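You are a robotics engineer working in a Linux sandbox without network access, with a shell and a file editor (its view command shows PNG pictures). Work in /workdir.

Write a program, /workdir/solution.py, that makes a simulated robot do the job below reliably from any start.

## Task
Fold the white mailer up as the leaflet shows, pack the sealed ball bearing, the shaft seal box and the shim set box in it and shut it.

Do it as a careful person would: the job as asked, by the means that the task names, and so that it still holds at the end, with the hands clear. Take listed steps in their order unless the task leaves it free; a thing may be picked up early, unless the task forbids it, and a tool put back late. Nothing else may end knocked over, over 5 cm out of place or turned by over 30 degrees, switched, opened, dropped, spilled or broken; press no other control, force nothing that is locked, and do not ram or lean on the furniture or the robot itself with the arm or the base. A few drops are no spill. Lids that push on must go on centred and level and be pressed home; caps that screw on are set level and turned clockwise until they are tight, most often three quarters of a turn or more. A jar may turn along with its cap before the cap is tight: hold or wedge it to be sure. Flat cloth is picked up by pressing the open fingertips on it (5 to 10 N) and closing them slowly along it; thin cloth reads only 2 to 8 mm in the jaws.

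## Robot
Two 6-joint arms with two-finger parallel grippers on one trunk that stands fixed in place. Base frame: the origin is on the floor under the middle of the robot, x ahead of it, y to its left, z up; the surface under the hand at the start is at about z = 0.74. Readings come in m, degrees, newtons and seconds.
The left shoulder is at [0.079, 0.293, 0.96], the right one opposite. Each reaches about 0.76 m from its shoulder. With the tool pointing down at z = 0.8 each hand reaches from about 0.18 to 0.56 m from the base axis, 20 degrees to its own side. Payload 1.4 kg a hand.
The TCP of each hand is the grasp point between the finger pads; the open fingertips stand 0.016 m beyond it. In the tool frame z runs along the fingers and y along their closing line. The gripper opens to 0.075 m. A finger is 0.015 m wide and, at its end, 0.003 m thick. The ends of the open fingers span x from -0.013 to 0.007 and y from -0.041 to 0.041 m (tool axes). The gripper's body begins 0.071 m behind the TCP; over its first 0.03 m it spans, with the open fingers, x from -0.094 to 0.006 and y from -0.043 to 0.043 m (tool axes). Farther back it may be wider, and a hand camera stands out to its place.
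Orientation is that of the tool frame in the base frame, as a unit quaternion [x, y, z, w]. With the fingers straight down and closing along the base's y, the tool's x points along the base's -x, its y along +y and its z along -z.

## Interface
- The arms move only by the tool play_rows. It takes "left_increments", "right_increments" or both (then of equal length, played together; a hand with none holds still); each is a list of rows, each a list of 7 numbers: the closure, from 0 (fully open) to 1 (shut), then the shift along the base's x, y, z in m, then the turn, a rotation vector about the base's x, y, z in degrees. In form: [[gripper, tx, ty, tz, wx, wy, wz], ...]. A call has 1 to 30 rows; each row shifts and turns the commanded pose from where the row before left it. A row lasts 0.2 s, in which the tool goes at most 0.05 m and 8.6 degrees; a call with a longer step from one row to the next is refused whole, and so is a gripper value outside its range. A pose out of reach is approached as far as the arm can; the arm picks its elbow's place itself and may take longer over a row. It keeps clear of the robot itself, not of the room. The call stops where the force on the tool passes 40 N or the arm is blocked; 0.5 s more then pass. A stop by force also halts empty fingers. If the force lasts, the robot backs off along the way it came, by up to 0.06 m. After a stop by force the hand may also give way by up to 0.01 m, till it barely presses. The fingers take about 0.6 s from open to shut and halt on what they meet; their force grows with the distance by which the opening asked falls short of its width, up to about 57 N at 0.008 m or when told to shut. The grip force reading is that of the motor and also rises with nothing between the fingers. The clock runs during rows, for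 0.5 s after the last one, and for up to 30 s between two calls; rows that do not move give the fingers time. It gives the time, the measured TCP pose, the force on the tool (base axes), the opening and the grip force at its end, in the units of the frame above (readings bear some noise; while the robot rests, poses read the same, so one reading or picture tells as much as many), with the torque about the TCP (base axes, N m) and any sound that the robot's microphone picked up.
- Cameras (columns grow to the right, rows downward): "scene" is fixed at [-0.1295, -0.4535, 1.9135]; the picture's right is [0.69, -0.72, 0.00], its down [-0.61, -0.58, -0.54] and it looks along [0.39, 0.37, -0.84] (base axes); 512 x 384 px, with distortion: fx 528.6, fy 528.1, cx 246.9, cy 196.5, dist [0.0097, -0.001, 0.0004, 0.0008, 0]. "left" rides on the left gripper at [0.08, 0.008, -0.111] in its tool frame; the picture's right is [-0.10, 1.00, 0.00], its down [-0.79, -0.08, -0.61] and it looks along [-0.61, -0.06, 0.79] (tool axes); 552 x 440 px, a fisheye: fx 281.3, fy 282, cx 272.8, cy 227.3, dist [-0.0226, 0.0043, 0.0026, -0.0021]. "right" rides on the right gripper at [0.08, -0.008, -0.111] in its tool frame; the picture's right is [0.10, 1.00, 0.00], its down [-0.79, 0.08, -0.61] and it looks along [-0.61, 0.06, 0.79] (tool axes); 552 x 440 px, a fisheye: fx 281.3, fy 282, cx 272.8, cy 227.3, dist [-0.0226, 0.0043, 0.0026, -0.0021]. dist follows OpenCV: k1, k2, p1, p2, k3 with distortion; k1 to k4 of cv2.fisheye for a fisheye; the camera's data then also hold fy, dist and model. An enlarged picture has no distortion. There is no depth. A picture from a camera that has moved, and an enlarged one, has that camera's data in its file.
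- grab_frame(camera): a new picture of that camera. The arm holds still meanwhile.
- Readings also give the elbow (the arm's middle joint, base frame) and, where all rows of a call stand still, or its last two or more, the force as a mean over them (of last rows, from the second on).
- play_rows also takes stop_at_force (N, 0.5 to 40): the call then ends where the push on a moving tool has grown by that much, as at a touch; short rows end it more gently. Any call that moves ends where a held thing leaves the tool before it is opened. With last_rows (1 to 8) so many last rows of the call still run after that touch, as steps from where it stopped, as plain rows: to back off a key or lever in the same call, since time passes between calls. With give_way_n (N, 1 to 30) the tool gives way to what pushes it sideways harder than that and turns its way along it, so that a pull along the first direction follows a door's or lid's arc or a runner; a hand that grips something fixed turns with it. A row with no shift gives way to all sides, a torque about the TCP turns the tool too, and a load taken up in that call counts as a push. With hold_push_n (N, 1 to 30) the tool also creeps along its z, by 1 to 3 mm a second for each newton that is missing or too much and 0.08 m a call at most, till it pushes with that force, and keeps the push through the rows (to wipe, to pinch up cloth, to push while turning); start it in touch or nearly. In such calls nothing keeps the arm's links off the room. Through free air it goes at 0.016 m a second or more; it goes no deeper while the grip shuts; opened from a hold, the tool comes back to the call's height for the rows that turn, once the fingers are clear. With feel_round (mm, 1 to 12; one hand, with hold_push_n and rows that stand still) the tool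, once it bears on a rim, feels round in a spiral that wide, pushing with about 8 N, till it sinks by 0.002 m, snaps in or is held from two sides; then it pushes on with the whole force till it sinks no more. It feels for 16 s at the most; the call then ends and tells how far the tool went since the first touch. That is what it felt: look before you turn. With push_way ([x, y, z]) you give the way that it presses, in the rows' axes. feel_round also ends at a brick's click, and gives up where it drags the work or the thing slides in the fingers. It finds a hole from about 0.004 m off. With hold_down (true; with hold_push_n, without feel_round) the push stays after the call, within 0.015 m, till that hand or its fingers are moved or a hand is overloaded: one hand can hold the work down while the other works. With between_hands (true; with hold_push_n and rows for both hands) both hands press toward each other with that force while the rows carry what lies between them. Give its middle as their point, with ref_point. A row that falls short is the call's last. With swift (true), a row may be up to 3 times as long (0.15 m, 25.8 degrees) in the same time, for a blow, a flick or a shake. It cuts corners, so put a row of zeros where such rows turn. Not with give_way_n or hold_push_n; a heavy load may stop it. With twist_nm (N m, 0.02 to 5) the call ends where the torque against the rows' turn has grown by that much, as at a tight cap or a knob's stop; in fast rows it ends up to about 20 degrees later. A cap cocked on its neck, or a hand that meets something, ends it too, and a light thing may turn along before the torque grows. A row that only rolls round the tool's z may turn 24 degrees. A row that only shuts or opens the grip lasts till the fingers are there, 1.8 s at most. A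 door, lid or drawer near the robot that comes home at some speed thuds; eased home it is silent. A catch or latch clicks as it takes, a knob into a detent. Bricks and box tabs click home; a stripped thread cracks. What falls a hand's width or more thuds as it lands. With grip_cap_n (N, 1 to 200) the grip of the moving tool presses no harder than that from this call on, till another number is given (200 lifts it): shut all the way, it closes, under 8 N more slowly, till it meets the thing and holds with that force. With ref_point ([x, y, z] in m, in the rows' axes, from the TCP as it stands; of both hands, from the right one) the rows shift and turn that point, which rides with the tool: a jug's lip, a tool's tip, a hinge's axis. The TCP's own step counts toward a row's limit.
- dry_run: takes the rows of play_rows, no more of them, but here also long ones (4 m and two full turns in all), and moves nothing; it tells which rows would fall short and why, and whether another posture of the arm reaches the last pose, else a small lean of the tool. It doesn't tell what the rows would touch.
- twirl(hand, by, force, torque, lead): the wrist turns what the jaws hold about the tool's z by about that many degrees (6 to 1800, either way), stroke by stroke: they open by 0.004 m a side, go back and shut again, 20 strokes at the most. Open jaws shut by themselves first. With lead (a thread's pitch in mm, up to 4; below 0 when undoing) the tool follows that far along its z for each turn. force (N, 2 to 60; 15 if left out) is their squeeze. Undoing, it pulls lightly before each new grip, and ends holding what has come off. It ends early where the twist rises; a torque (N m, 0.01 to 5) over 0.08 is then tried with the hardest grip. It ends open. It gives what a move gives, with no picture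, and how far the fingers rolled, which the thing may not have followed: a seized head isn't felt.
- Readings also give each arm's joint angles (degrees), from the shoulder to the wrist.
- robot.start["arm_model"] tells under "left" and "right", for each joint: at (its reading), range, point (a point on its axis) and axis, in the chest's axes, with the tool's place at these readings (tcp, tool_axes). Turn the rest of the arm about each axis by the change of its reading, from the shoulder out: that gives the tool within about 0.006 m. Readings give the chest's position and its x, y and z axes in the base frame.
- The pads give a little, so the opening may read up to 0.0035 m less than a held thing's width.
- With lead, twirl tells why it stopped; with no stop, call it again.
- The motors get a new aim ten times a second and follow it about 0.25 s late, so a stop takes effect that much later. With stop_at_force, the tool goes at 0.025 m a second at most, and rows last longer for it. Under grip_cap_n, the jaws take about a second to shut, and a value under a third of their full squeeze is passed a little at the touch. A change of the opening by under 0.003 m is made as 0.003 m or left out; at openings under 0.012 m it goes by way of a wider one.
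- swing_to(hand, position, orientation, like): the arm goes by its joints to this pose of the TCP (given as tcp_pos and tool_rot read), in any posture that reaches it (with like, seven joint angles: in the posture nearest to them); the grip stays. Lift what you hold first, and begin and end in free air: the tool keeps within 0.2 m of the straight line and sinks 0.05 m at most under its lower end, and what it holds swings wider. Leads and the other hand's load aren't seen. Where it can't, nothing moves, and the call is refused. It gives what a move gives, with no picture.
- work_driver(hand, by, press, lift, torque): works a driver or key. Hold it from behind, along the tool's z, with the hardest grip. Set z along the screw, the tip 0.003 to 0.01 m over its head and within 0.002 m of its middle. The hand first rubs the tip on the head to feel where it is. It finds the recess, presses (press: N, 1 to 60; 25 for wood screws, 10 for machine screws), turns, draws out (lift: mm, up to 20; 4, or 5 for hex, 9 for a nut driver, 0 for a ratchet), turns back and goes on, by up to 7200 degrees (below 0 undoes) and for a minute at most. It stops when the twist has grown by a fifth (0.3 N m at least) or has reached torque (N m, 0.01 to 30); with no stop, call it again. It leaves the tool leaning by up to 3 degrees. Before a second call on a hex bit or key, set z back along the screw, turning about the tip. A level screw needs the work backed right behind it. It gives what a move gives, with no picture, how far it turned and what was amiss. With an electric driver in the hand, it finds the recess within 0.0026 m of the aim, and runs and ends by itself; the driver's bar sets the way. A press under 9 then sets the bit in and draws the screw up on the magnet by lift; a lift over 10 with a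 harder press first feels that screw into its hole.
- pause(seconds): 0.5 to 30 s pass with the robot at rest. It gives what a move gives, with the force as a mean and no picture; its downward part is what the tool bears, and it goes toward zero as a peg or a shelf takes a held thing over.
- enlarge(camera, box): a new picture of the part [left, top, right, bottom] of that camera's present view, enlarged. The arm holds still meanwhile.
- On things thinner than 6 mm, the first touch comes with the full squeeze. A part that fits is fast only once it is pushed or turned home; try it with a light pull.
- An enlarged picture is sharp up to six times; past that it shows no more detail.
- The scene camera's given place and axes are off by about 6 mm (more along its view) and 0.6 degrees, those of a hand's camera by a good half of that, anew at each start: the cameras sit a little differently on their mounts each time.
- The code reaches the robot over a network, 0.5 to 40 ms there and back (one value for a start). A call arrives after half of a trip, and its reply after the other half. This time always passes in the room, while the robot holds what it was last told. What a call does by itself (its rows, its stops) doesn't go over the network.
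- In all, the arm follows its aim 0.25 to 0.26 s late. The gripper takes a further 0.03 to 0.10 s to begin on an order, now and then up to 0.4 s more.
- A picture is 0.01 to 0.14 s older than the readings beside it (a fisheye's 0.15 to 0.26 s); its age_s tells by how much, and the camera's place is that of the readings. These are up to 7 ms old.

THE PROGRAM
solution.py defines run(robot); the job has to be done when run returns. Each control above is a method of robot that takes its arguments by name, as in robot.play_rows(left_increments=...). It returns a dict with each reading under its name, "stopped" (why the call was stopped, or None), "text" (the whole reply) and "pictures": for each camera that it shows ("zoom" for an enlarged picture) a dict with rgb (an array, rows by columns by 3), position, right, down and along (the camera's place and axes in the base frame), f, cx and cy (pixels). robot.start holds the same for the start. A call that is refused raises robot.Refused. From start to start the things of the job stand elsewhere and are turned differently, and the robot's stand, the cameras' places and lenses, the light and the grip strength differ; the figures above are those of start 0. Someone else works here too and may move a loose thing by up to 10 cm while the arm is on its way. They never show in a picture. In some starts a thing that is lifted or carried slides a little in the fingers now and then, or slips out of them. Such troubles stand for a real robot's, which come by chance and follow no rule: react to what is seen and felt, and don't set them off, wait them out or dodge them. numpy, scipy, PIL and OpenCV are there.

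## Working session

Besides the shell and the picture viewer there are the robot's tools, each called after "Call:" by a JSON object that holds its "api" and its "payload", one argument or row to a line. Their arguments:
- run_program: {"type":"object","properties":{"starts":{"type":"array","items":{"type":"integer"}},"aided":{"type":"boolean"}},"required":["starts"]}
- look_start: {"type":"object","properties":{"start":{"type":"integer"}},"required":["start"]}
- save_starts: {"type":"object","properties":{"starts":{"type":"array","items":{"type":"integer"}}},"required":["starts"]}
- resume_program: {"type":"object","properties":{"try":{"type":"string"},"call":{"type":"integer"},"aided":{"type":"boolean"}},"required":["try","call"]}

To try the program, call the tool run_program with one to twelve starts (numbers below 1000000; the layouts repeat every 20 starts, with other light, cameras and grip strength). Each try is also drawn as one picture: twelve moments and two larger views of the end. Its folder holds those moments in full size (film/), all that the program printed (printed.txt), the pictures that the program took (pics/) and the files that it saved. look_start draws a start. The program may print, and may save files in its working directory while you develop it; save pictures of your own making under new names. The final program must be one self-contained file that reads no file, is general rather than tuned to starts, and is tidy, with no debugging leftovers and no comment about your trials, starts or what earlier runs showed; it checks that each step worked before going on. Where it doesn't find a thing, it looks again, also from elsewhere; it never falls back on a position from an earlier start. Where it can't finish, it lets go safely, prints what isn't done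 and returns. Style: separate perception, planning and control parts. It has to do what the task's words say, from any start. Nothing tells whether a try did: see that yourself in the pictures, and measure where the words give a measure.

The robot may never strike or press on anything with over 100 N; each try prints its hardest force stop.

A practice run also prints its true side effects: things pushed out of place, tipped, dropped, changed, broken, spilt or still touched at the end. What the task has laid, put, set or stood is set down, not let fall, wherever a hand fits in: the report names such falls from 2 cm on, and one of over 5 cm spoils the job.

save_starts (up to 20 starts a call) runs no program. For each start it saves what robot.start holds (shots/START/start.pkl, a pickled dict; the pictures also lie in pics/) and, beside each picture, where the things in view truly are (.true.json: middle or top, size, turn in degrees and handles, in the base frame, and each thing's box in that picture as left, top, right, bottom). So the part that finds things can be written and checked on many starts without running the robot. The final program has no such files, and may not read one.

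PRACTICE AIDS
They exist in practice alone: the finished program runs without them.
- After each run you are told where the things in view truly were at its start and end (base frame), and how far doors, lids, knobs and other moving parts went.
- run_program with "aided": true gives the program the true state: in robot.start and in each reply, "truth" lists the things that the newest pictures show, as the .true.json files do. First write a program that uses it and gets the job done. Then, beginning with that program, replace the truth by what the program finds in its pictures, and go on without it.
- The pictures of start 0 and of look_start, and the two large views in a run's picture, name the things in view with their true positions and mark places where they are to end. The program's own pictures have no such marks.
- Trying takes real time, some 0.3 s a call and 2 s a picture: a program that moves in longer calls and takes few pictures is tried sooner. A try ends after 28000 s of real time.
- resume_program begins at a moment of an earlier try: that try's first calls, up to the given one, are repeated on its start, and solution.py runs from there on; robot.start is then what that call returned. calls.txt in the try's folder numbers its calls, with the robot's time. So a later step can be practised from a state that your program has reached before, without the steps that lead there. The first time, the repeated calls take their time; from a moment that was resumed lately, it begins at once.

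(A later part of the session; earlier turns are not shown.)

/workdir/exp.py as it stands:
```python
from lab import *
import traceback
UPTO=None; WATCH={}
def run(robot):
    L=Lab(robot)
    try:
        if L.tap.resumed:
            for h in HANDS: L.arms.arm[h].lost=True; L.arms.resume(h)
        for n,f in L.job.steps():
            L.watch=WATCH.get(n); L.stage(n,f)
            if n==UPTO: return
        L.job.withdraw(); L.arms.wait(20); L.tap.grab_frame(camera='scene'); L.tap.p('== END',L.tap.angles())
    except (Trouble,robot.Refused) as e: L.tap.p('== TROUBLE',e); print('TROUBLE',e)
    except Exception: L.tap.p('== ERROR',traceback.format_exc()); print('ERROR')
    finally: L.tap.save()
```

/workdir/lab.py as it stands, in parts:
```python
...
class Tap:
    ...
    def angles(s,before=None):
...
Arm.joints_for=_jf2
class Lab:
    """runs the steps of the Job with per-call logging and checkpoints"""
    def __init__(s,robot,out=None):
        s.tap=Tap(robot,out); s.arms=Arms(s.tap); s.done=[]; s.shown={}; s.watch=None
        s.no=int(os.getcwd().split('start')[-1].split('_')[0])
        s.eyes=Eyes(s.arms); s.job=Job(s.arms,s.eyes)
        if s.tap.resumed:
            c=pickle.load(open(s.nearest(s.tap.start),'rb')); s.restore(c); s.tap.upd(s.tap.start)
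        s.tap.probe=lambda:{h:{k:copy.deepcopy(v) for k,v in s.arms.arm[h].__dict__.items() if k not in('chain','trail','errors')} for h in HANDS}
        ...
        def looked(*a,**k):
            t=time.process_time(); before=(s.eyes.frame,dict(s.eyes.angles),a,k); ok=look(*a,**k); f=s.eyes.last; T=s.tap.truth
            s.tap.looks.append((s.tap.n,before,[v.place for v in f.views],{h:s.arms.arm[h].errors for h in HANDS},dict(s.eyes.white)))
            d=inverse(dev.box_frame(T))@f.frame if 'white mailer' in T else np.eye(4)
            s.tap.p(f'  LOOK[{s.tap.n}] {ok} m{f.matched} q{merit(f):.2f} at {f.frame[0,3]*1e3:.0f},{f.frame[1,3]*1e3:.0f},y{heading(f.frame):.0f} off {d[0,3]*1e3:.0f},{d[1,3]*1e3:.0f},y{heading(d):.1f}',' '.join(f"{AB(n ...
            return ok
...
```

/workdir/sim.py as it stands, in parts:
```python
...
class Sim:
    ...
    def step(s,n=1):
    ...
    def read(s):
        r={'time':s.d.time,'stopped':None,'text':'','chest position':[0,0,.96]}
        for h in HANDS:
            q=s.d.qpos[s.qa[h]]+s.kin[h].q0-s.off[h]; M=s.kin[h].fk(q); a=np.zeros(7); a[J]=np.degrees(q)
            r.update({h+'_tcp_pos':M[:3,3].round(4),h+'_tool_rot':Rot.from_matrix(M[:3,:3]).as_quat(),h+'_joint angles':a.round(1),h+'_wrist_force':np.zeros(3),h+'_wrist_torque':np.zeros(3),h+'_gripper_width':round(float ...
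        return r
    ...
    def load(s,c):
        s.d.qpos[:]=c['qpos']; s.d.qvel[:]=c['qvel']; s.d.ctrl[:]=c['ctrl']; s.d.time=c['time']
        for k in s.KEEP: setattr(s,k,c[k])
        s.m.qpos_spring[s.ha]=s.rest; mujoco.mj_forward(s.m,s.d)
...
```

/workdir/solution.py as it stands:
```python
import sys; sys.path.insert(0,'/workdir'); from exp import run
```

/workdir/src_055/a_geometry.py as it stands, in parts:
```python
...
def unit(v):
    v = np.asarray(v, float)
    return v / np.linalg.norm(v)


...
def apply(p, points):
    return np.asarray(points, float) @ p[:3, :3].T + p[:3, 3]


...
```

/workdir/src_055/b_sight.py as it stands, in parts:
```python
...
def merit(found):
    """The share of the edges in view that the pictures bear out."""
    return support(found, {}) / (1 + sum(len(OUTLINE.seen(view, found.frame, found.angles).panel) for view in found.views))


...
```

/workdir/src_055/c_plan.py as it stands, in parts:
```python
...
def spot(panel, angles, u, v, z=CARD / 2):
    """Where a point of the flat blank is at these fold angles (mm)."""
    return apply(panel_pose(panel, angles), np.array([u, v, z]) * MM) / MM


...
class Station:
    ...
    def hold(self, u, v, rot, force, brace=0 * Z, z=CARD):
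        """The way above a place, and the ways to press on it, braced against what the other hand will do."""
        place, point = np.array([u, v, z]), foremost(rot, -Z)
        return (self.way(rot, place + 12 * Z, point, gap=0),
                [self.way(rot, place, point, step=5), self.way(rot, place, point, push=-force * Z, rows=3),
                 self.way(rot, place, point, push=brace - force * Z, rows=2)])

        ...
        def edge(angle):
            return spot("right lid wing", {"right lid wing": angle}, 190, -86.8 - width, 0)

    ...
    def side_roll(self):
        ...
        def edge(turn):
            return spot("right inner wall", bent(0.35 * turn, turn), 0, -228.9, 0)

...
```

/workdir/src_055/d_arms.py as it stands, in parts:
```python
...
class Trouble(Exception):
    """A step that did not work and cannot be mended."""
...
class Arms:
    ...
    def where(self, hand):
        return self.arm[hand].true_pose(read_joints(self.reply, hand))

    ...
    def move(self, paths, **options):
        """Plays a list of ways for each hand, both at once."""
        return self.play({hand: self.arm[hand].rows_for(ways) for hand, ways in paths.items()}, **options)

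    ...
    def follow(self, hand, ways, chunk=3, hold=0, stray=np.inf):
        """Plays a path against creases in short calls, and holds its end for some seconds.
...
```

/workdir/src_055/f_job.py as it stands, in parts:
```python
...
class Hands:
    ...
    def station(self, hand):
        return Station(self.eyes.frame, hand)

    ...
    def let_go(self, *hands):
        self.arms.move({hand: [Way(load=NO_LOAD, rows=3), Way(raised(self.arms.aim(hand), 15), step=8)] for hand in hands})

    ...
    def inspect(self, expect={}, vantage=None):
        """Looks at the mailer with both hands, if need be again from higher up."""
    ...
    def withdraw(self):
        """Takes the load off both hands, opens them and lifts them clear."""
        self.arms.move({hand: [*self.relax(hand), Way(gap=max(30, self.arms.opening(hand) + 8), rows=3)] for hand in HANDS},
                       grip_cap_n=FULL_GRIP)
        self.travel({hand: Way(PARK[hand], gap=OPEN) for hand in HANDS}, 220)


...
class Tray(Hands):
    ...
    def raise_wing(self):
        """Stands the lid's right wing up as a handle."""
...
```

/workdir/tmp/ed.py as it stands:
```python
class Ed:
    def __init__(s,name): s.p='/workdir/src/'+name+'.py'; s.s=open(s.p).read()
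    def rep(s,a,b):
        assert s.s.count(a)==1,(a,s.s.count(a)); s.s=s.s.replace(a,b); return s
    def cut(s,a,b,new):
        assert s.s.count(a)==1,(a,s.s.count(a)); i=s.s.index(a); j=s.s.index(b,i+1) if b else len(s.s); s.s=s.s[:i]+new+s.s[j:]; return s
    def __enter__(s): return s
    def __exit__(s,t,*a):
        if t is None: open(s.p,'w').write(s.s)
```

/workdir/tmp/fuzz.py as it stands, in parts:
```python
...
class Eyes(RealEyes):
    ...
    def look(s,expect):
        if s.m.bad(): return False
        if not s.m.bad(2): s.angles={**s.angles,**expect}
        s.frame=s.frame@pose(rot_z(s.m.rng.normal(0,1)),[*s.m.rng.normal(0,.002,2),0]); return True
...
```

```bash
cd /workdir && cat > tmp/e1.py <<'EOF'
import sys; sys.path.insert(0,'/workdir/tmp')
from ed import Ed
with Ed('d_arms') as e:
    e.rep("def follow(self, hand, ways, chunk=3, hold=0, stray=np.inf):","def follow(self, hand, ways, chunk=3, hold=0):")
    e.rep("""                miss = apply(way.pose - self.where(hand), np.array(TIP) * MM) / MM
                lag = miss @ ahead
                if -miss @ unit(way.load[:3] + 1e-6 * Z) > stray:
                    return False
""","""                lag = apply(way.pose - self.where(hand), np.array(TIP) * MM) @ ahead / MM
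""")
with Ed('f_job') as e:
    e.cut("    def repeat(self, step, least, *names):","    def withdraw(self):",'''    def until(self, done, step, trouble):
        """Does a step till it has worked."""
        for _ in range(2 * TRIES):
            if done():
                return
            step()
        if not done():
            raise Trouble(trouble)

    def repeat(self, step, least, *names):
        """Does a step till some panels rest at that angle or more."""
        self.until(lambda: min(self.eyes.angles[name] for name in names) >= least, step, f"the {' and '.join(names)} would not stay folded")

''')
    e.cut("    def pry(self, hand, plan):","    def raise_wing(self):",'''    def pry(self, hand, plan):
        """Pries a flat panel up by its edge."""
        _, bear, rise, off = plan
        self.arms.move({hand: bear})
        self.arms.follow(hand, rise)
        self.arms.move({hand: off})

''')
    e.rep('''        if lifted or self.pry("right", pry):
            self.arms.move({"right": under})
            self.arms.follow("right", over)
            self.arms.move({"right": away})
''','''        if not lifted:
            self.pry("right", pry)
        self.arms.move({"right": under})
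        self.arms.follow("right", over)
        self.arms.move({"right": away})
''')
    e.cut("    def roll_side(self, hand):","        self.arms.move({hand: under})\n        turned",'''    def lift_side(self, hand):
        pry = self.station(hand).side_roll()[0]
        self.hold(OTHER[hand], 0, -45, SLANT, 20, 2.5 * V, pry[0])
        self.pry(hand, pry)
        self.let_go(OTHER[hand])
        self.inspect({f"{hand} {name}": angle for name, angle in zip(SIDE_WALL, (6, 17, 1))})

    def roll_side(self, hand):
        """Rolls a side wall in over its ears and locks it. One that gets away from the fingers is let spring back."""
        other, names = OTHER[hand], [f"{hand} {name}" for name in SIDE_WALL]
        self.until(lambda: spot(names[-1], self.eyes.angles, 0, SIGN[hand] * 228.9)[2] > 20, partial(self.lift_side, hand),
                   f"the {hand} wall would not come off the table")
        _, under, rise, sink, home, out = self.station(hand).side_roll()
        self.hold(other, 0, -45, SLANT, 20, 2.5 * V, under[0])
''')
with Ed('e_eyes') as e:
    e.rep("        self.last = found\n","")
EOF
python3 tmp/e1.py && python3 - <<'EOF'
s=open('/workdir/lab.py').read()
s=s.replace("ok=look(*a,**k); f=s.eyes.last; T=s.tap.truth","ok=look(*a,**k); f=LASTFIT[0]; T=s.tap.truth")
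s=s.replace("class Lab:","LASTFIT=[None]; _merit=merit\ndef merit(found):\n    LASTFIT[0]=found; return _merit(found)\nclass Lab:")
open('/workdir/lab.py','w').write(s)
EOF
cat > build.sh <<'EOF'
#!/bin/sh
# builds the single file from src/
cd /workdir && cat src/[a-z]_*.py > "${1:-solution.py}" && python3 -m py_compile "${1:-solution.py}" && wc -l "${1:-solution.py}"
EOF
chmod +x build.sh; ./build.sh tmp/sol.py; python3 tmp/fuzz.py 0 1 0 tmp/sol.py; python3 tmp/fuzz.py 2 5 .08 tmp/sol.py; grep -n -B3 -A3 "^# =====" tmp/sol.py | head -80
```

```text
1871 tmp/sol.py
The mailer is packed and shut.
0 316 calls 782 s 6
The mailer is packed and shut.
1 316 calls 788 s 6
The mailer is packed and shut.
2 359 calls 907 s 8
The mailer is packed and shut.
3 348 calls 869 s 7
The mailer is packed and shut.
4 392 calls 930 s 7
The mailer is packed and shut.
5 360 calls 873 s 6
14-from scipy.optimize import least_squares
15-from scipy.spatial.transform import Rotation
16-
17:# ======================================================================================
18-# Geometry
19:# ======================================================================================
20-
21-HANDS = ("left", "right")
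22-OTHER = {"left": "right", "right": "left"}
--
265-         Part("sealed ball bearing", "blue", "left", (55, 55, 20), 15, 25, False, (-49, -53))]
266-
267-
268:# ======================================================================================
269-# Perception
270:# ======================================================================================
271-
272-
273-def camera_pose(picture):
--
637-    first = least_squares(misses, np.zeros(3 + 2 * len(Errors.DOUBT)), max_nfev=6)
638-    best = least_squares(misses, first.x, loss="soft_l1", f_scale=2, max_nfev=6)
639-    return *state(best.x), np.sqrt(np.mean(best.fun[len(best.x):] ** 2))
640:# ======================================================================================
641-# Planning
642:# ======================================================================================
643-
644-OPEN = 75.0
645-DOWN = np.diag([-1.0, 1.0, -1.0])
--
1076-# Where it stands to search the table.
1077-SEARCH = [(tool(0, 5, 15), (430, -250, 930)), (tool(10, 10, 30), (520, -190, 940)), (tool(0, 5, 0), (310, -270, 930)),
1078-          (tool(0, 0, 10), (400, -120, 960)), (tool(-20, 20, 20), (480, -330, 900))]
1079:# ======================================================================================
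1080-# Control
1081:# ======================================================================================
1082-
1083-
1084-class Trouble(Exception):
```

```bash
cd /workdir && for f in c_plan d_arms; do printf '\n\n' | cat - src/$f.py > tmp/x && mv tmp/x src/$f.py; done; cp solution.py stub.py; ./build.sh
```

```text
1875 solution.py
```

Call:
{"api": "run_program", "payload": {
  "starts": [101,102]
}}

```text
start 101: the program ran to its end; ended at 1027 s after 513 calls; force stops 0; side effects: none; picture: runs/056_start101/film.png
truly, at the start (base frame, m): white mailer middle [0.341, 0.045, 0.741], turned -57.0 degrees; sealed ball bearing middle [0.456, 0.328, 0.75], turned -172.0 degrees; white mailer inside top [0.345, 0.047, 0.743], turned -57.0 degrees; shaft seal box middle [0.394, -0.22, 0.749], turned -129.0 degrees; shim set box middle [0.561, -0.183, 0.748], turned 88.0 degrees; white mailer left outer wall middle [0.271, 0.154, 0.741], turned to 0.0 degrees (shut 90.0, open 0.0); white mailer left back ear middle [0.352, 0.198, 0.741], turned to 0.0 degrees (shut 90.0, open 0.0); white mailer right front ear middle [0.331, -0.107, 0.741], turned to -0.0 degrees (shut 90.0, open 0.0); white mailer left wall top middle [0.252, 0.184, 0.741], turned to 0.0 degrees (shut 90.0, open 0.0); white mailer left inner wall middle [0.233, 0.212, 0.741], turned to 0.0 degrees (shut 90.0, open 0.0); white mailer left front ear middle [0.198, 0.098, 0.741], turned to -0.0 degrees (shut 90.0, open 0.0); white mailer back wall middle [0.419, 0.096, 0.741], turned to -0.0 degrees (shut 90.0, open 0.0); white mailer right outer wall middle [0.412, -0.064, 0.741], turned to 0.0 degrees (shut 90.0, open 0.0); white mailer right wall top middle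 [0.431, -0.093, 0.741], turned to 0.0 degrees (shut 90.0, open 0.0); white mailer front wall middle [0.263, -0.005, 0.741], turned to 0.0 degrees (shut 90.0, open 0.0); white mailer left lid wing middle [0.437, 0.239, 0.741], turned to 0.0 degrees (shut 90.0, open 0.0)
truly, at the end (base frame, m): head bolt middle [0.345, 0.52, 0.769], turned 90.0 degrees; head bolt middle [0.295, 0.52, 0.769], turned 90.0 degrees; head bolt middle [0.395, 0.52, 0.769], turned 90.0 degrees; head bolt middle [0.445, 0.52, 0.769], turned 90.0 degrees; white mailer right wall top middle [0.353, -0.102, 0.805], turned to 89.2 degrees (shut 90.0, open 0.0); white mailer left wall top middle [0.372, 0.088, 0.804], turned to 91.7 degrees (shut 90.0, open 0.0); head bolt middle [0.495, 0.52, 0.769], turned 90.0 degrees; white mailer right outer wall middle [0.353, -0.105, 0.773], turned to 89.6 degrees (shut 90.0, open 0.0); white mailer right inner wall middle [0.354, -0.098, 0.774], turned to 90.2 degrees (shut 90.0, open 0.0); white mailer left outer wall middle [0.372, 0.091, 0.773], turned to 89.6 degrees (shut 90.0, open 0.0); white mailer left lid wing middle [0.371, 0.08, 0.779], turned to 89.0 degrees (shut 90.0, open 0.0); white mailer left inner wall middle [0.371, 0.084, 0.773], turned to 87.7 degrees (shut 90.0, open 0.0); twin-port head middle [0.32, 0.65, 0.762], turned -90.0 degrees; white mailer lid middle [0.363, -0.007, 0.802], turned to 91.0 degrees (shut 90.0, open 0.0); white mailer front wall middle [0.301, -0.001, 0.773], turned to 89.2 degrees (shut 90.0, open 0.0); white mailer back wall middle [0.423, -0.013, 0.773], turned to 91.2 degrees (shut 90.0, open 0.0)
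truly, parts that move: white mailer left outer wall turns from 90 (shut) to 0 (open) degrees: 0 at the start, -2.3 to 90.6 on the way, 89.6 at the end; white mailer left back ear turns from 90 (shut) to 0 (open) degrees: 0 at the start, -27.9 to 149.9 on the way, 89.6 at the end; white mailer right front ear turns from 90 (shut) to 0 (open) degrees: -0 at the start, -28.1 to 152.1 on the way, 89.5 at the end; white mailer left wall top turns from 90 (shut) to 0 (open) degrees: 0 at the start, -0.2 to 96.3 on the way, 91.7 at the end; white mailer left inner wall turns from 90 (shut) to 0 (open) degrees: 0 at the start, 0 to 110.1 on the way, 87.7 at the end; white mailer left front ear turns from 90 (shut) to 0 (open) degrees: -0 at the start, -28.1 to 152.1 on the way, 89.5 at the end; white mailer back wall turns from 90 (shut) to 0 (open) degrees: -0 at the start, -0 to 146.6 on the way, 91.2 at the end; white mailer right outer wall turns from 90 (shut) to 0 (open) degrees: 0 at the start, -7.3 to 90.4 on the way, 89.6 at the end
The mailer is packed and shut.

start 102: the program ran to its end; ended at 1038 s after 514 calls; force stops 0; side effects: none; picture: runs/056_start102/film.png
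truly, at the start (base frame, m): white mailer middle [0.293, 0.004, 0.741], turned -80.0 degrees; sealed ball bearing middle [0.493, 0.26, 0.75], turned 142.0 degrees; white mailer inside top [0.297, 0.005, 0.743], turned -80.0 degrees; shaft seal box middle [0.572, -0.191, 0.749], turned -109.0 degrees; shim set box middle [0.426, -0.263, 0.748], turned -108.0 degrees; white mailer right inner wall middle [0.329, -0.192, 0.741], turned to 0.0 degrees (shut 90.0, open 0.0); white mailer left back ear middle [0.361, 0.141, 0.741], turned to 0.0 degrees (shut 90.0, open 0.0); white mailer right wall top middle [0.323, -0.158, 0.741], turned to 0.0 degrees (shut 90.0, open 0.0); white mailer right outer wall middle [0.316, -0.124, 0.741], turned to 0.0 degrees (shut 90.0, open 0.0); white mailer right back ear middle [0.405, -0.1, 0.741], turned to 0.0 degrees (shut 90.0, open 0.0); white mailer left lid wing middle [0.455, 0.146, 0.741], turned to 0.0 degrees (shut 90.0, open 0.0); white mailer left outer wall middle [0.269, 0.132, 0.741], turned to 0.0 degrees (shut 90.0, open 0.0); white mailer left wall top middle [0.263, 0.166, 0.741], turned to 0.0 degrees (shut 90.0, open 0.0); white mailer left inner wall middle [0.257, 0.2, 0.741], turned to 0.0 degrees (shut 90.0, open 0.0); white mailer right front ear middle [0.225, -0.133, 0.741], turned to -0.0 degrees (shut 90.0, open 0.0); white mailer back wall middle [0.384, 0.021, 0.741], turned to -0.0 degrees (shut 90.0, open 0.0)
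truly, at the end (base frame, m): head bolt middle [0.345, 0.47, 0.769], turned 90.0 degrees; head bolt middle [0.295, 0.47, 0.769], turned 90.0 degrees; head bolt middle [0.395, 0.47, 0.769], turned 90.0 degrees; head bolt middle [0.445, 0.47, 0.769], turned 90.0 degrees; head bolt middle [0.495, 0.47, 0.769], turned 90.0 degrees; white mailer right wall top middle [0.356, -0.099, 0.805], turned to 89.3 degrees (shut 90.0, open 0.0); white mailer left wall top middle [0.37, 0.091, 0.804], turned to 93.6 degrees (shut 90.0, open 0.0); white mailer right outer wall middle [0.356, -0.102, 0.773], turned to 89.6 degrees (shut 90.0, open 0.0); white mailer left outer wall middle [0.37, 0.094, 0.773], turned to 89.6 degrees (shut 90.0, open 0.0); white mailer right inner wall middle [0.356, -0.095, 0.774], turned to 90.1 degrees (shut 90.0, open 0.0); white mailer left lid wing middle [0.37, 0.083, 0.779], turned to 89.0 degrees (shut 90.0, open 0.0); white mailer left inner wall middle [0.37, 0.087, 0.773], turned to 85.7 degrees (shut 90.0, open 0.0); twin-port head middle [0.32, 0.6, 0.762], turned -90.0 degrees; valve plate middle [0.475, 0.6, 0.749], turned -90.0 degrees; white mailer lid middle [0.363, -0.004, 0.802], turned to 91.0 degrees (shut 90.0, open 0.0); white mailer front wall middle [0.301, 0.001, 0.773], turned to 89.2 degrees (shut 90.0, open 0.0)
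truly, parts that move: white mailer right inner wall turns from 90 (shut) to 0 (open) degrees: 0 at the start, -1.6 to 109.6 on the way, 90.1 at the end; white mailer left back ear turns from 90 (shut) to 0 (open) degrees: 0 at the start, -27.9 to 150.6 on the way, 89.6 at the end; white mailer right wall top turns from 90 (shut) to 0 (open) degrees: 0 at the start, -0.2 to 98.7 on the way, 89.3 at the end; white mailer right outer wall turns from 90 (shut) to 0 (open) degrees: 0 at the start, -3.3 to 90.4 on the way, 89.6 at the end; white mailer right back ear turns from 90 (shut) to 0 (open) degrees: 0 at the start, -27.9 to 152 on the way, 89.5 at the end; white mailer left lid wing turns from 90 (shut) to 0 (open) degrees: 0 at the start, 0 to 146.2 on the way, 89 at the end; white mailer left outer wall turns from 90 (shut) to 0 (open) degrees: 0 at the start, -3 to 90.4 on the way, 89.6 at the end; white mailer left wall top turns from 90 (shut) to 0 (open) degrees: 0 at the start, -0.2 to 98.3 on the way, 93.6 at the end
The mailer is packed and shut.
```

View /workdir/runs/056_start101/film.png

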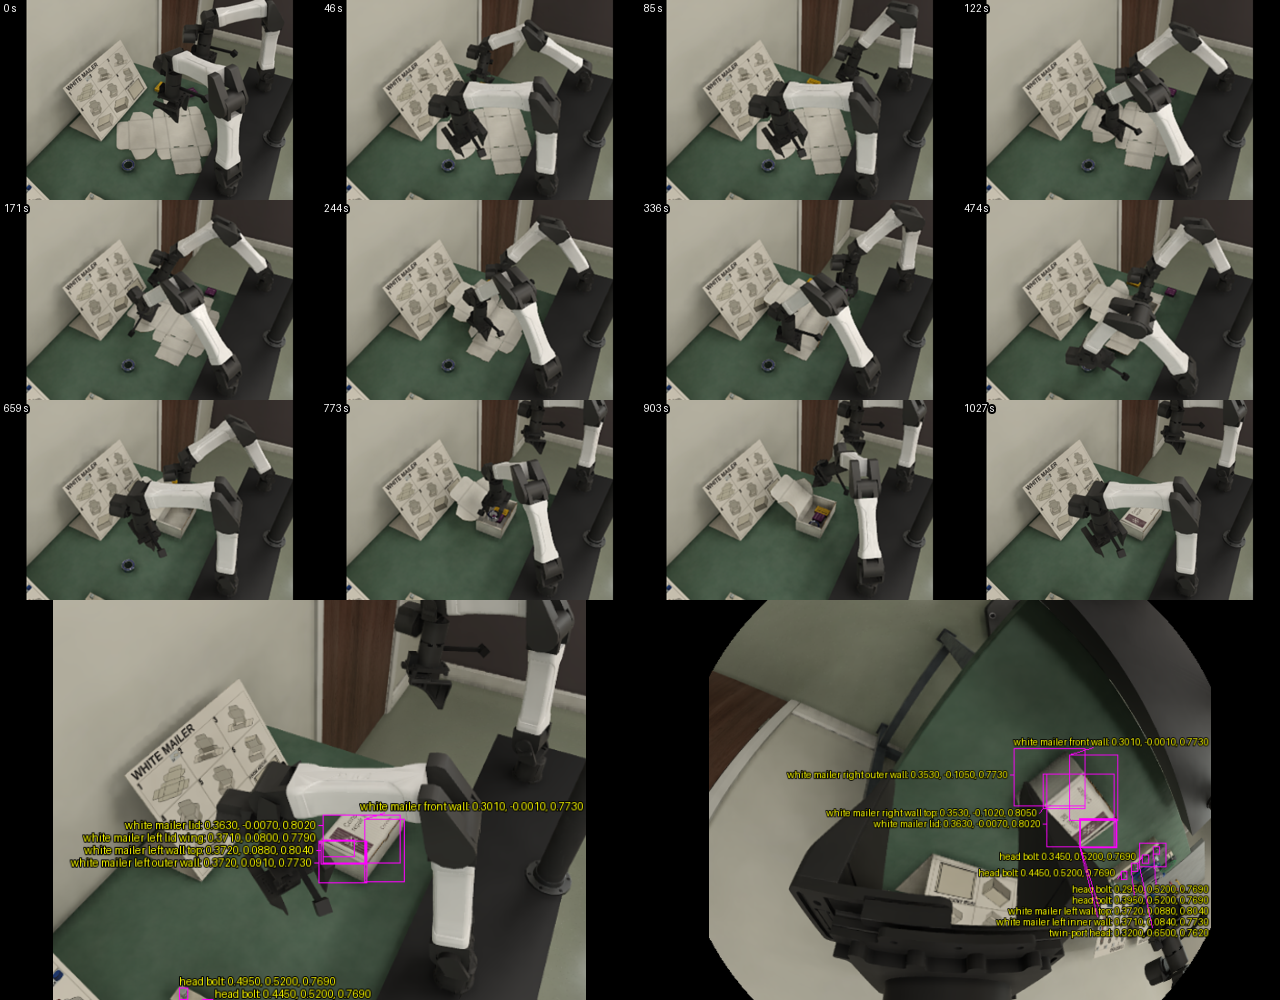

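```bash
cd /workdir; cp solution.py solution_056.py; ls runs/056_start101 | head; ls runs/056_start101/pics | wc -l; head -5 runs/056_start101/calls.txt; cat runs/056_start101/printed.txt; df -h /workdir | tail -1
```

```text
calls.txt
film
film.png
pics
printed.txt
solution.py
162
1 1.6 s play_rows
2 1.6 s grab_frame
3 1.8 s grab_frame
4 4.6 s play_rows
5 4.6 s grab_frame
The mailer is packed and shut.
/dev/vda        252G  3.7G   78G   5% /
```

```bash
cd /workdir; cp stub.py solution.py; rm -rf src_057; cp -r src src_057
```

```text
(no output)
```

Call:
{"api": "run_program", "payload": {
  "starts": [24,26,28,29,30,31,32,34,35,37,39,40],
  "aided": true
}}

```text
start 24: the program ran to its end; ended at 1031 s after 509 calls; force stops 0; side effects: none; picture: runs/057_start24/film.png
truly, at the start (base frame, m): white mailer middle [0.335, 0.08, 0.741], turned -113.0 degrees; sealed ball bearing middle [0.525, 0.217, 0.75], turned 180.0 degrees; white mailer inside top [0.339, 0.078, 0.743], turned -113.0 degrees; shaft seal box middle [0.533, -0.231, 0.749], turned 131.0 degrees; shim set box middle [0.387, -0.243, 0.748], turned 66.0 degrees; white mailer left outer wall middle [0.386, 0.199, 0.741], turned to 0.0 degrees (shut 90.0, open 0.0); white mailer left wall top middle [0.399, 0.231, 0.741], turned to 0.0 degrees (shut 90.0, open 0.0); white mailer left front ear middle [0.298, 0.228, 0.741], turned to -0.0 degrees (shut 90.0, open 0.0); white mailer left back ear middle [0.467, 0.157, 0.741], turned to 0.0 degrees (shut 90.0, open 0.0); white mailer left inner wall middle [0.413, 0.263, 0.741], turned to 0.0 degrees (shut 90.0, open 0.0); white mailer front wall middle [0.25, 0.116, 0.741], turned to 0.0 degrees (shut 90.0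, open 0.0); white mailer back wall middle [0.421, 0.043, 0.741], turned to -0.0 degrees (shut 90.0, open 0.0); white mailer left lid wing middle [0.549, 0.109, 0.741], turned to 0.0 degrees (shut 90.0, open 0.0); white mailer lid middle [0.505, 0.008, 0.741], turned to -0.0 degrees (shut 90.0, open 0.0); white mailer right outer wall middle [0.284, -0.04, 0.741], turned to 0.0 degrees (shut 90.0, open 0.0); white mailer right front ear middle [0.203, 0.003, 0.741], turned to -0.0 degrees (shut 90.0, open 0.0)
truly, at the end (base frame, m): white mailer middle [0.362, 0.001, 0.741], turned -94.0 degrees; head bolt middle [0.295, 0.47, 0.769], turned 90.0 degrees; head bolt middle [0.345, 0.47, 0.769], turned 90.0 degrees; head bolt middle [0.395, 0.47, 0.769], turned 90.0 degrees; head bolt middle [0.445, 0.47, 0.769], turned 90.0 degrees; head bolt middle [0.495, 0.47, 0.769], turned 90.0 degrees; white mailer right wall top middle [0.356, -0.094, 0.805], turned to 90.0 degrees (shut 90.0, open 0.0); white mailer left wall top middle [0.368, 0.096, 0.804], turned to 92.5 degrees (shut 90.0, open 0.0); white mailer right lid wing middle [0.353, -0.086, 0.791], turned to 88.8 degrees (shut 90.0, open 0.0); white mailer left lid wing middle [0.365, 0.088, 0.791], turned to 88.8 degrees (shut 90.0, open 0.0); white mailer right outer wall middle [0.356, -0.098, 0.773], turned to 89.6 degrees (shut 90.0, open 0.0); white mailer left outer wall middle [0.369, 0.099, 0.773], turned to 89.6 degrees (shut 90.0, open 0.0); twin-port head middle [0.32, 0.6, 0.762], turned -90.0 degrees; valve plate middle [0.475, 0.6, 0.749], turned -90.0 degrees; white mailer lid middle [0.364, 0.001, 0.814], turned to 79.8 degrees (shut 90.0, open 0.0); white mailer tuck flap middle [0.304,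 0.004, 0.796], turned to 98.1 degrees (shut 90.0, open 0.0)
truly, parts that move: white mailer left outer wall turns from 90 (shut) to 0 (open) degrees: 0 at the start, -1.3 to 90.2 on the way, 89.6 at the end; white mailer left wall top turns from 90 (shut) to 0 (open) degrees: 0 at the start, -0.2 to 96.7 on the way, 92.5 at the end; white mailer left front ear turns from 90 (shut) to 0 (open) degrees: -0 at the start, -28 to 152.2 on the way, 89.5 at the end; white mailer left back ear turns from 90 (shut) to 0 (open) degrees: 0 at the start, -27.9 to 150.7 on the way, 89.6 at the end; white mailer left inner wall turns from 90 (shut) to 0 (open) degrees: 0 at the start, 0 to 110.2 on the way, 86.9 at the end; white mailer front wall turns from 90 (shut) to 0 (open) degrees: 0 at the start, 0 to 147.1 on the way, 89.4 at the end; white mailer back wall turns from 90 (shut) to 0 (open) degrees: -0 at the start, -0 to 146.8 on the way, 90.9 at the end; white mailer left lid wing turns from 90 (shut) to 0 (open) degrees: 0 at the start, 0 to 146 on the way, 88.8 at the end

start 26: the program ran to its end; ended at 960 s after 470 calls; force stops 0; side effects: none; picture: runs/057_start26/film.png
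truly, at the start (base frame, m): white mailer middle [0.361, -0.029, 0.741], turned -75.0 degrees; sealed ball bearing middle [0.508, 0.228, 0.75], turned -120.0 degrees; white mailer inside top [0.364, -0.028, 0.743], turned -75.0 degrees; shaft seal box middle [0.62, -0.307, 0.749], turned -147.0 degrees; shim set box middle [0.408, -0.376, 0.748], turned 144.0 degrees; white mailer left front ear middle [0.241, 0.066, 0.741], turned to -0.0 degrees (shut 90.0, open 0.0); white mailer left outer wall middle [0.328, 0.096, 0.741], turned to 0.0 degrees (shut 90.0, open 0.0); white mailer right inner wall middle [0.411, -0.222, 0.741], turned to 0.0 degrees (shut 90.0, open 0.0); white mailer left wall top middle [0.319, 0.13, 0.741], turned to 0.0 degrees (shut 90.0, open 0.0); white mailer right wall top middle [0.402, -0.189, 0.741], turned to 0.0 degrees (shut 90.0, open 0.0); white mailer left inner wall middle [0.31, 0.163, 0.741], turned to 0.0 degrees (shut 90.0, open 0.0); white mailer front wall middle [0.271, -0.053, 0.741], turned to 0.0 degrees (shut 90.0, open 0.0); white mailer right outer wall middle [0.393, -0.155, 0.741], turned to 0.0 degrees (shut 90.0, open 0.0); white mailer right front ear middle [0.303, -0.171, 0.741], turned to -0.0 degrees (shut 90.0, open 0.0); white mailer left back ear middle [0.418, 0.112, 0.741], turned to 0.0 degrees (shut 90.0, open 0.0); white mailer right back ear middle [0.48, -0.125, 0.741], turned to 0.0 degrees (shut 90.0, open 0.0)
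truly, at the end (base frame, m): head bolt middle [0.345, 0.37, 0.769], turned 90.0 degrees; head bolt middle [0.395, 0.37, 0.769], turned 90.0 degrees; head bolt middle [0.445, 0.37, 0.769], turned 90.0 degrees; head bolt middle [0.495, 0.37, 0.769], turned 90.0 degrees; twin-port head middle [0.37, 0.5, 0.762], turned -90.0 degrees; head bolt middle [0.545, 0.37, 0.769], turned 90.0 degrees; white mailer right wall top middle [0.364, -0.098, 0.805], turned to 88.8 degrees (shut 90.0, open 0.0); white mailer left wall top middle [0.378, 0.092, 0.805], turned to 90.4 degrees (shut 90.0, open 0.0); white mailer right outer wall middle [0.364, -0.102, 0.773], turned to 89.6 degrees (shut 90.0, open 0.0); white mailer right inner wall middle [0.364, -0.094, 0.774], turned to 90.5 degrees (shut 90.0, open 0.0); white mailer left outer wall middle [0.379, 0.095, 0.773], turned to 89.6 degrees (shut 90.0, open 0.0); white mailer left lid wing middle [0.378, 0.084, 0.779], turned to 89.0 degrees (shut 90.0, open 0.0); white mailer left inner wall middle [0.378, 0.088, 0.773], turned to 89.0 degrees (shut 90.0, open 0.0); valve plate middle [0.525, 0.5, 0.749], turned -90.0 degrees; white mailer lid middle [0.372, -0.003, 0.803], turned to 90.6 degrees (shut 90.0, open 0.0); white mailer front wall middle [0.31, 0.001, 0.773], turned to 89.2 degrees (shut 90.0, open 0.0)
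truly, parts that move: white mailer left front ear turns from 90 (shut) to 0 (open) degrees: -0 at the start, -27.9 to 152.1 on the way, 89.5 at the end; white mailer left outer wall turns from 90 (shut) to 0 (open) degrees: 0 at the start, -3.2 to 90.3 on the way, 89.6 at the end; white mailer right inner wall turns from 90 (shut) to 0 (open) degrees: 0 at the start, 0 to 109.5 on the way, 90.5 at the end; white mailer left wall top turns from 90 (shut) to 0 (open) degrees: 0 at the start, -0.2 to 94.1 on the way, 90.4 at the end; white mailer right wall top turns from 90 (shut) to 0 (open) degrees: 0 at the start, -0.2 to 98.6 on the way, 88.8 at the end; white mailer left inner wall turns from 90 (shut) to 0 (open) degrees: 0 at the start, 0 to 100.1 on the way, 89 at the end; white mailer front wall turns from 90 (shut) to 0 (open) degrees: 0 at the start, 0 to 147.1 on the way, 89.2 at the end; white mailer right outer wall turns from 90 (shut) to 0 (open) degrees: 0 at the start, -9.2 to 90.4 on the way, 89.6 at the end

start 28: the program ran to its end; ended at 1071 s after 531 calls; force stops 0; side effects: none; picture: runs/057_start28/film.png
truly, at the start (base frame, m): white mailer middle [0.28, 0.051, 0.741], turned -77.0 degrees; sealed ball bearing middle [0.479, 0.262, 0.75], turned -164.0 degrees; white mailer inside top [0.284, 0.052, 0.743], turned -77.0 degrees; shaft seal box middle [0.55, -0.162, 0.749], turned -28.0 degrees; shim set box middle [0.415, -0.313, 0.748], turned -22.0 degrees; white mailer right inner wall middle [0.324, -0.143, 0.741], turned to 0.0 degrees (shut 90.0, open 0.0); white mailer back wall middle [0.371, 0.072, 0.741], turned to -0.0 degrees (shut 90.0, open 0.0); white mailer right wall top middle [0.316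, -0.109, 0.741], turned to 0.0 degrees (shut 90.0, open 0.0); white mailer left back ear middle [0.343, 0.191, 0.741], turned to 0.0 degrees (shut 90.0, open 0.0); white mailer left outer wall middle [0.252, 0.178, 0.741], turned to 0.0 degrees (shut 90.0, open 0.0); white mailer right outer wall middle [0.309, -0.075, 0.741], turned to 0.0 degrees (shut 90.0, open 0.0); white mailer left wall top middle [0.244, 0.212, 0.741], turned to 0.0 degrees (shut 90.0, open 0.0); white mailer right back ear middle [0.396, -0.048, 0.741], turned to 0.0 degrees (shut 90.0, open 0.0); white mailer front wall middle [0.19, 0.031, 0.741], turned to 0.0 degrees (shut 90.0, open 0.0); white mailer lid middle [0.46, 0.092, 0.741], turned to -0.0 degrees (shut 90.0, open 0.0); white mailer left lid wing middle [0.437, 0.2, 0.741], turned to 0.0 degrees (shut 90.0, open 0.0)
truly, at the end (base frame, m): head bolt middle [0.295, 0.47, 0.769], turned 90.0 degrees; head bolt middle [0.345, 0.47, 0.769], turned 90.0 degrees; head bolt middle [0.395, 0.47, 0.769], turned 90.0 degrees; head bolt middle [0.445, 0.47, 0.769], turned 90.0 degrees; head bolt middle [0.495, 0.47, 0.769], turned 90.0 degrees; white mailer right wall top middle [0.343, -0.097, 0.805], turned to 89.3 degrees (shut 90.0, open 0.0); white mailer left wall top middle [0.36, 0.093, 0.805], turned to 86.8 degrees (shut 90.0, open 0.0); white mailer right outer wall middle [0.343, -0.1, 0.773], turned to 89.6 degrees (shut 90.0, open 0.0); white mailer left outer wall middle [0.361, 0.096, 0.773], turned to 89.6 degrees (shut 90.0, open 0.0); white mailer right inner wall middle [0.343, -0.093, 0.774], turned to 90.0 degrees (shut 90.0, open 0.0); white mailer left inner wall middle [0.36, 0.089, 0.774], turned to 92.6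 degrees (shut 90.0, open 0.0); white mailer left lid wing middle [0.36, 0.085, 0.779], turned to 89.1 degrees (shut 90.0, open 0.0); twin-port head middle [0.32, 0.6, 0.762], turned -90.0 degrees; valve plate middle [0.475, 0.6, 0.749], turned -90.0 degrees; white mailer lid middle [0.352, -0.002, 0.802], turned to 91.0 degrees (shut 90.0, open 0.0); white mailer front wall middle [0.29, 0.004, 0.773], turned to 89.2 degrees (shut 90.0, open 0.0)
truly, parts that move: white mailer right inner wall turns from 90 (shut) to 0 (open) degrees: 0 at the start, 0 to 104.5 on the way, 90 at the end; white mailer back wall turns from 90 (shut) to 0 (open) degrees: -0 at the start, -0 to 146.8 on the way, 91.2 at the end; white mailer right wall top turns from 90 (shut) to 0 (open) degrees: 0 at the start, -0.2 to 98.6 on the way, 89.3 at the end; white mailer left back ear turns from 90 (shut) to 0 (open) degrees: 0 at the start, -27.9 to 151.6 on the way, 89.6 at the end; white mailer left outer wall turns from 90 (shut) to 0 (open) degrees: 0 at the start, -0.8 to 90.4 on the way, 89.6 at the end; white mailer right outer wall turns from 90 (shut) to 0 (open) degrees: 0 at the start, -0.4 to 90.4 on the way, 89.6 at the end; white mailer left wall top turns from 90 (shut) to 0 (open) degrees: 0 at the start, -0.2 to 88 on the way, 86.8 at the end; white mailer right back ear turns from 90 (shut) to 0 (open) degrees: 0 at the start, -27.9 to 152 on the way, 89.6 at the end

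start 29: the program ran to its end; ended at 124 s after 68 calls; force stops 0; side effects: none; picture: runs/057_start29/film.png
truly, at the start (base frame, m): white mailer middle [0.321, 0.035, 0.741], turned -93.0 degrees; sealed ball bearing middle [0.525, 0.222, 0.75], turned -56.0 degrees; white mailer inside top [0.325, 0.035, 0.743], turned -93.0 degrees; shaft seal box middle [0.441, -0.243, 0.749], turned -121.0 degrees; shim set box middle [0.575, -0.214, 0.748], turned -51.0 degrees; white mailer left outer wall middle [0.328, 0.165, 0.741], turned to 0.0 degrees (shut 90.0, open 0.0); white mailer right inner wall middle [0.31, -0.163, 0.741], turned to 0.0 degrees (shut 90.0, open 0.0); white mailer left wall top middle [0.33, 0.2, 0.741], turned to 0.0 degrees (shut 90.0, open 0.0); white mailer left front ear middle [0.236, 0.163, 0.741], turned to -0.0 degrees (shut 90.0, open 0.0); white mailer right wall top middle [0.312, -0.129, 0.741], turned to 0.0 degrees (shut 90.0, open 0.0); white mailer front wall middle [0.228, 0.04, 0.741], turned to 0.0 degrees (shut 90.0, open 0.0); white mailer left back ear middle [0.419, 0.153, 0.741], turned to 0.0 degrees (shut 90.0, open 0.0); white mailer right back ear middle [0.406, -0.092, 0.741], turned to 0.0 degrees (shut 90.0, open 0.0); white mailer back wall middle [0.414, 0.03, 0.741], turned to -0.0 degrees (shut 90.0, open 0.0); white mailer left inner wall middle [0.332, 0.234, 0.741], turned to 0.0 degrees (shut 90.0, open 0.0); white mailer right outer wall middle [0.314, -0.094, 0.741], turned to 0.0 degrees (shut 90.0, open 0.0)
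truly, at the end (base frame, m): white mailer middle [0.321, 0.035, 0.741], turned -93.0 degrees; sealed ball bearing middle [0.525, 0.222, 0.75], turned -56.0 degrees; white mailer inside top [0.325, 0.035, 0.743], turned -93.0 degrees; shaft seal box middle [0.41, -0.266, 0.765], turned -119.0 degrees; shim set box middle [0.549, -0.242, 0.748], turned 1.0 degrees; head bolt middle [0.495, 0.47, 0.769], turned 90.0 degrees; head bolt middle [0.445, 0.47, 0.769], turned 90.0 degrees; head bolt middle [0.545, 0.47, 0.769], turned 90.0 degrees; head bolt middle [0.395, 0.47, 0.769], turned 90.0 degrees; head bolt middle [0.345, 0.47, 0.769], turned 90.0 degrees; white mailer left inner wall middle [0.332, 0.234, 0.741], turned to 0.0 degrees (shut 90.0, open 0.0); white mailer left back ear middle [0.419, 0.153, 0.741], turned to 0.0 degrees (shut 90.0, open 0.0); white mailer left wall top middle [0.33, 0.2, 0.741], turned to 0.0 degrees (shut 90.0, open 0.0); white mailer left lid wing middle [0.512, 0.136, 0.741], turned to 0.0 degrees (shut 90.0, open 0.0); white mailer left outer wall middle [0.328, 0.165, 0.741], turned to 0.0 degrees (shut 90.0, open 0.0); white mailer right inner wall middle [0.31, -0.163, 0.741], turned to 0.0 degrees (shut 90.0, open 0.0)
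truly, parts that move: white mailer left outer wall turns from 90 (shut) to 0 (open) degrees: 0 at the start, 0 to 0 on the way, 0 at the end; white mailer right inner wall turns from 90 (shut) to 0 (open) degrees: 0 at the start, 0 to 0 on the way, 0 at the end; white mailer left wall top turns from 90 (shut) to 0 (open) degrees: 0 at the start, 0 to 0 on the way, 0 at the end; white mailer left front ear turns from 90 (shut) to 0 (open) degrees: -0 at the start, -0 to -0 on the way, -0 at the end; white mailer right wall top turns from 90 (shut) to 0 (open) degrees: 0 at the start, 0 to 0 on the way, 0 at the end; white mailer front wall turns from 90 (shut) to 0 (open) degrees: 0 at the start, 0 to 0 on the way, 0 at the end; white mailer left back ear turns from 90 (shut) to 0 (open) degrees: 0 at the start, 0 to 0 on the way, 0 at the end; white mailer right back ear turns from 90 (shut) to 0 (open) degrees: 0 at the start, 0 to 0 on the way, 0 at the end
TROUBLE the shaft seal box is nowhere to be seen

start 30: the program ran to its end; ended at 996 s after 496 calls; force stops 0; side effects: none; picture: runs/057_start30/film.png
truly, at the start (base frame, m): white mailer middle [0.319, -0.076, 0.741], turned -93.0 degrees; sealed ball bearing middle [0.527, 0.22, 0.75], turned 76.0 degrees; white mailer inside top [0.323, -0.076, 0.743], turned -93.0 degrees; shaft seal box middle [0.612, -0.308, 0.749], turned -89.0 degrees; shim set box middle [0.439, -0.317, 0.748], turned -53.0 degrees; white mailer right outer wall middle [0.313, -0.205, 0.741], turned to 0.0 degrees (shut 90.0, open 0.0); white mailer right wall top middle [0.311, -0.24, 0.741], turned to 0.0 degrees (shut 90.0, open 0.0); white mailer right inner wall middle [0.309, -0.274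, 0.741], turned to 0.0 degrees (shut 90.0, open 0.0); white mailer right back ear middle [0.405, -0.202, 0.741], turned to 0.0 degrees (shut 90.0, open 0.0); white mailer right front ear middle [0.222, -0.193, 0.741], turned to -0.0 degrees (shut 90.0, open 0.0); white mailer left front ear middle [0.234, 0.051, 0.741], turned to -0.0 degrees (shut 90.0, open 0.0); white mailer left outer wall middle [0.326, 0.054, 0.741], turned to 0.0 degrees (shut 90.0, open 0.0); white mailer front wall middle [0.227, -0.071, 0.741], turned to 0.0 degrees (shut 90.0, open 0.0); white mailer left wall top middle [0.328, 0.089, 0.741], turned to 0.0 degrees (shut 90.0, open 0.0); white mailer back wall middle [0.412, -0.08, 0.741], turned to -0.0 degrees (shut 90.0, open 0.0); white mailer left inner wall middle [0.33, 0.123, 0.741], turned to 0.0 degrees (shut 90.0, open 0.0)
truly, at the end (base frame, m): head bolt middle [0.345, 0.42, 0.769], turned 90.0 degrees; head bolt middle [0.395, 0.42, 0.769], turned 90.0 degrees; head bolt middle [0.445, 0.42, 0.769], turned 90.0 degrees; head bolt middle [0.495, 0.42, 0.769], turned 90.0 degrees; twin-port head middle [0.37, 0.55, 0.762], turned -90.0 degrees; white mailer right wall top middle [0.346, -0.096, 0.805], turned to 88.3 degrees (shut 90.0, open 0.0); white mailer left wall top middle [0.361, 0.094, 0.804], turned to 94.7 degrees (shut 90.0, open 0.0); head bolt middle [0.545, 0.42, 0.769], turned 90.0 degrees; white mailer right outer wall middle [0.346, -0.1, 0.773], turned to 89.6 degrees (shut 90.0, open 0.0); white mailer left outer wall middle [0.361, 0.097, 0.773], turned to 89.6 degrees (shut 90.0, open 0.0); white mailer right inner wall middle [0.346, -0.092, 0.774], turned to 91.1 degrees (shut 90.0, open 0.0);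 white mailer left lid wing middle [0.361, 0.086, 0.779], turned to 89.0 degrees (shut 90.0, open 0.0); white mailer left inner wall middle [0.361, 0.09, 0.773], turned to 84.6 degrees (shut 90.0, open 0.0); white mailer lid middle [0.354, -0.001, 0.802], turned to 91.0 degrees (shut 90.0, open 0.0); white mailer front wall middle [0.292, 0.004, 0.773], turned to 89.2 degrees (shut 90.0, open 0.0); white mailer back wall middle [0.414, -0.006, 0.773], turned to 91.2 degrees (shut 90.0, open 0.0)
truly, parts that move: white mailer right outer wall turns from 90 (shut) to 0 (open) degrees: 0 at the start, -7.8 to 90.4 on the way, 89.6 at the end; white mailer right wall top turns from 90 (shut) to 0 (open) degrees: 0 at the start, -0.2 to 98.6 on the way, 88.3 at the end; white mailer right inner wall turns from 90 (shut) to 0 (open) degrees: 0 at the start, -1.6 to 109.7 on the way, 91.1 at the end; white mailer right back ear turns from 90 (shut) to 0 (open) degrees: 0 at the start, -33 to 150.4 on the way, 89.6 at the end; white mailer right front ear turns from 90 (shut) to 0 (open) degrees: -0 at the start, -29.2 to 152.1 on the way, 89.5 at the end; white mailer left front ear turns from 90 (shut) to 0 (open) degrees: -0 at the start, -29.2 to 152.8 on the way, 89.5 at the end; white mailer left outer wall turns from 90 (shut) to 0 (open) degrees: 0 at the start, -5.7 to 90.4 on the way, 89.6 at the end; white mailer front wall turns from 90 (shut) to 0 (open) degrees: 0 at the start, 0 to 147.4 on the way, 89.2 at the end

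start 31: the program ran to its end; ended at 1009 s after 495 calls; force stops 0; side effects: none; picture: runs/057_start31/film.png
truly, at the start (base frame, m): white mailer middle [0.331, -0.001, 0.741], turned -90.0 degrees; sealed ball bearing middle [0.477, 0.334, 0.75], turned -121.0 degrees; white mailer inside top [0.335, -0.001, 0.743], turned -90.0 degrees; shaft seal box middle [0.584, -0.193, 0.749], turned -78.0 degrees; shim set box middle [0.42, -0.291, 0.748], turned 17.0 degrees; white mailer left outer wall middle [0.331, 0.129, 0.741], turned to 0.0 degrees (shut 90.0, open 0.0); white mailer left wall top middle [0.331, 0.164, 0.741], turned to 0.0 degrees (shut 90.0, open 0.0); white mailer right inner wall middle [0.331, -0.2, 0.741], turned to 0.0 degrees (shut 90.0, open 0.0); white mailer left front ear middle [0.24, 0.122, 0.741], turned to -0.0 degrees (shut 90.0, open 0.0); white mailer left inner wall middle [0.332, 0.198, 0.741], turned to 0.0 degrees (shut 90.0, open 0.0); white mailer right wall top middle [0.331, -0.166, 0.741], turned to 0.0 degrees (shut 90.0, open 0.0); white mailer right outer wall middle [0.331, -0.131, 0.741], turned to 0.0 degrees (shut 90.0, open 0.0); white mailer left back ear middle [0.423, 0.121, 0.741], turned to 0.0 degrees (shut 90.0, open 0.0); white mailer right back ear middle [0.423, -0.123, 0.741], turned to 0.0 degrees (shut 90.0, open 0.0); white mailer front wall middle [0.238, -0.001, 0.741], turned to 0.0 degrees (shut 90.0, open 0.0); white mailer back wall middle [0.424, -0.001, 0.741], turned to -0.0 degrees (shut 90.0, open 0.0)
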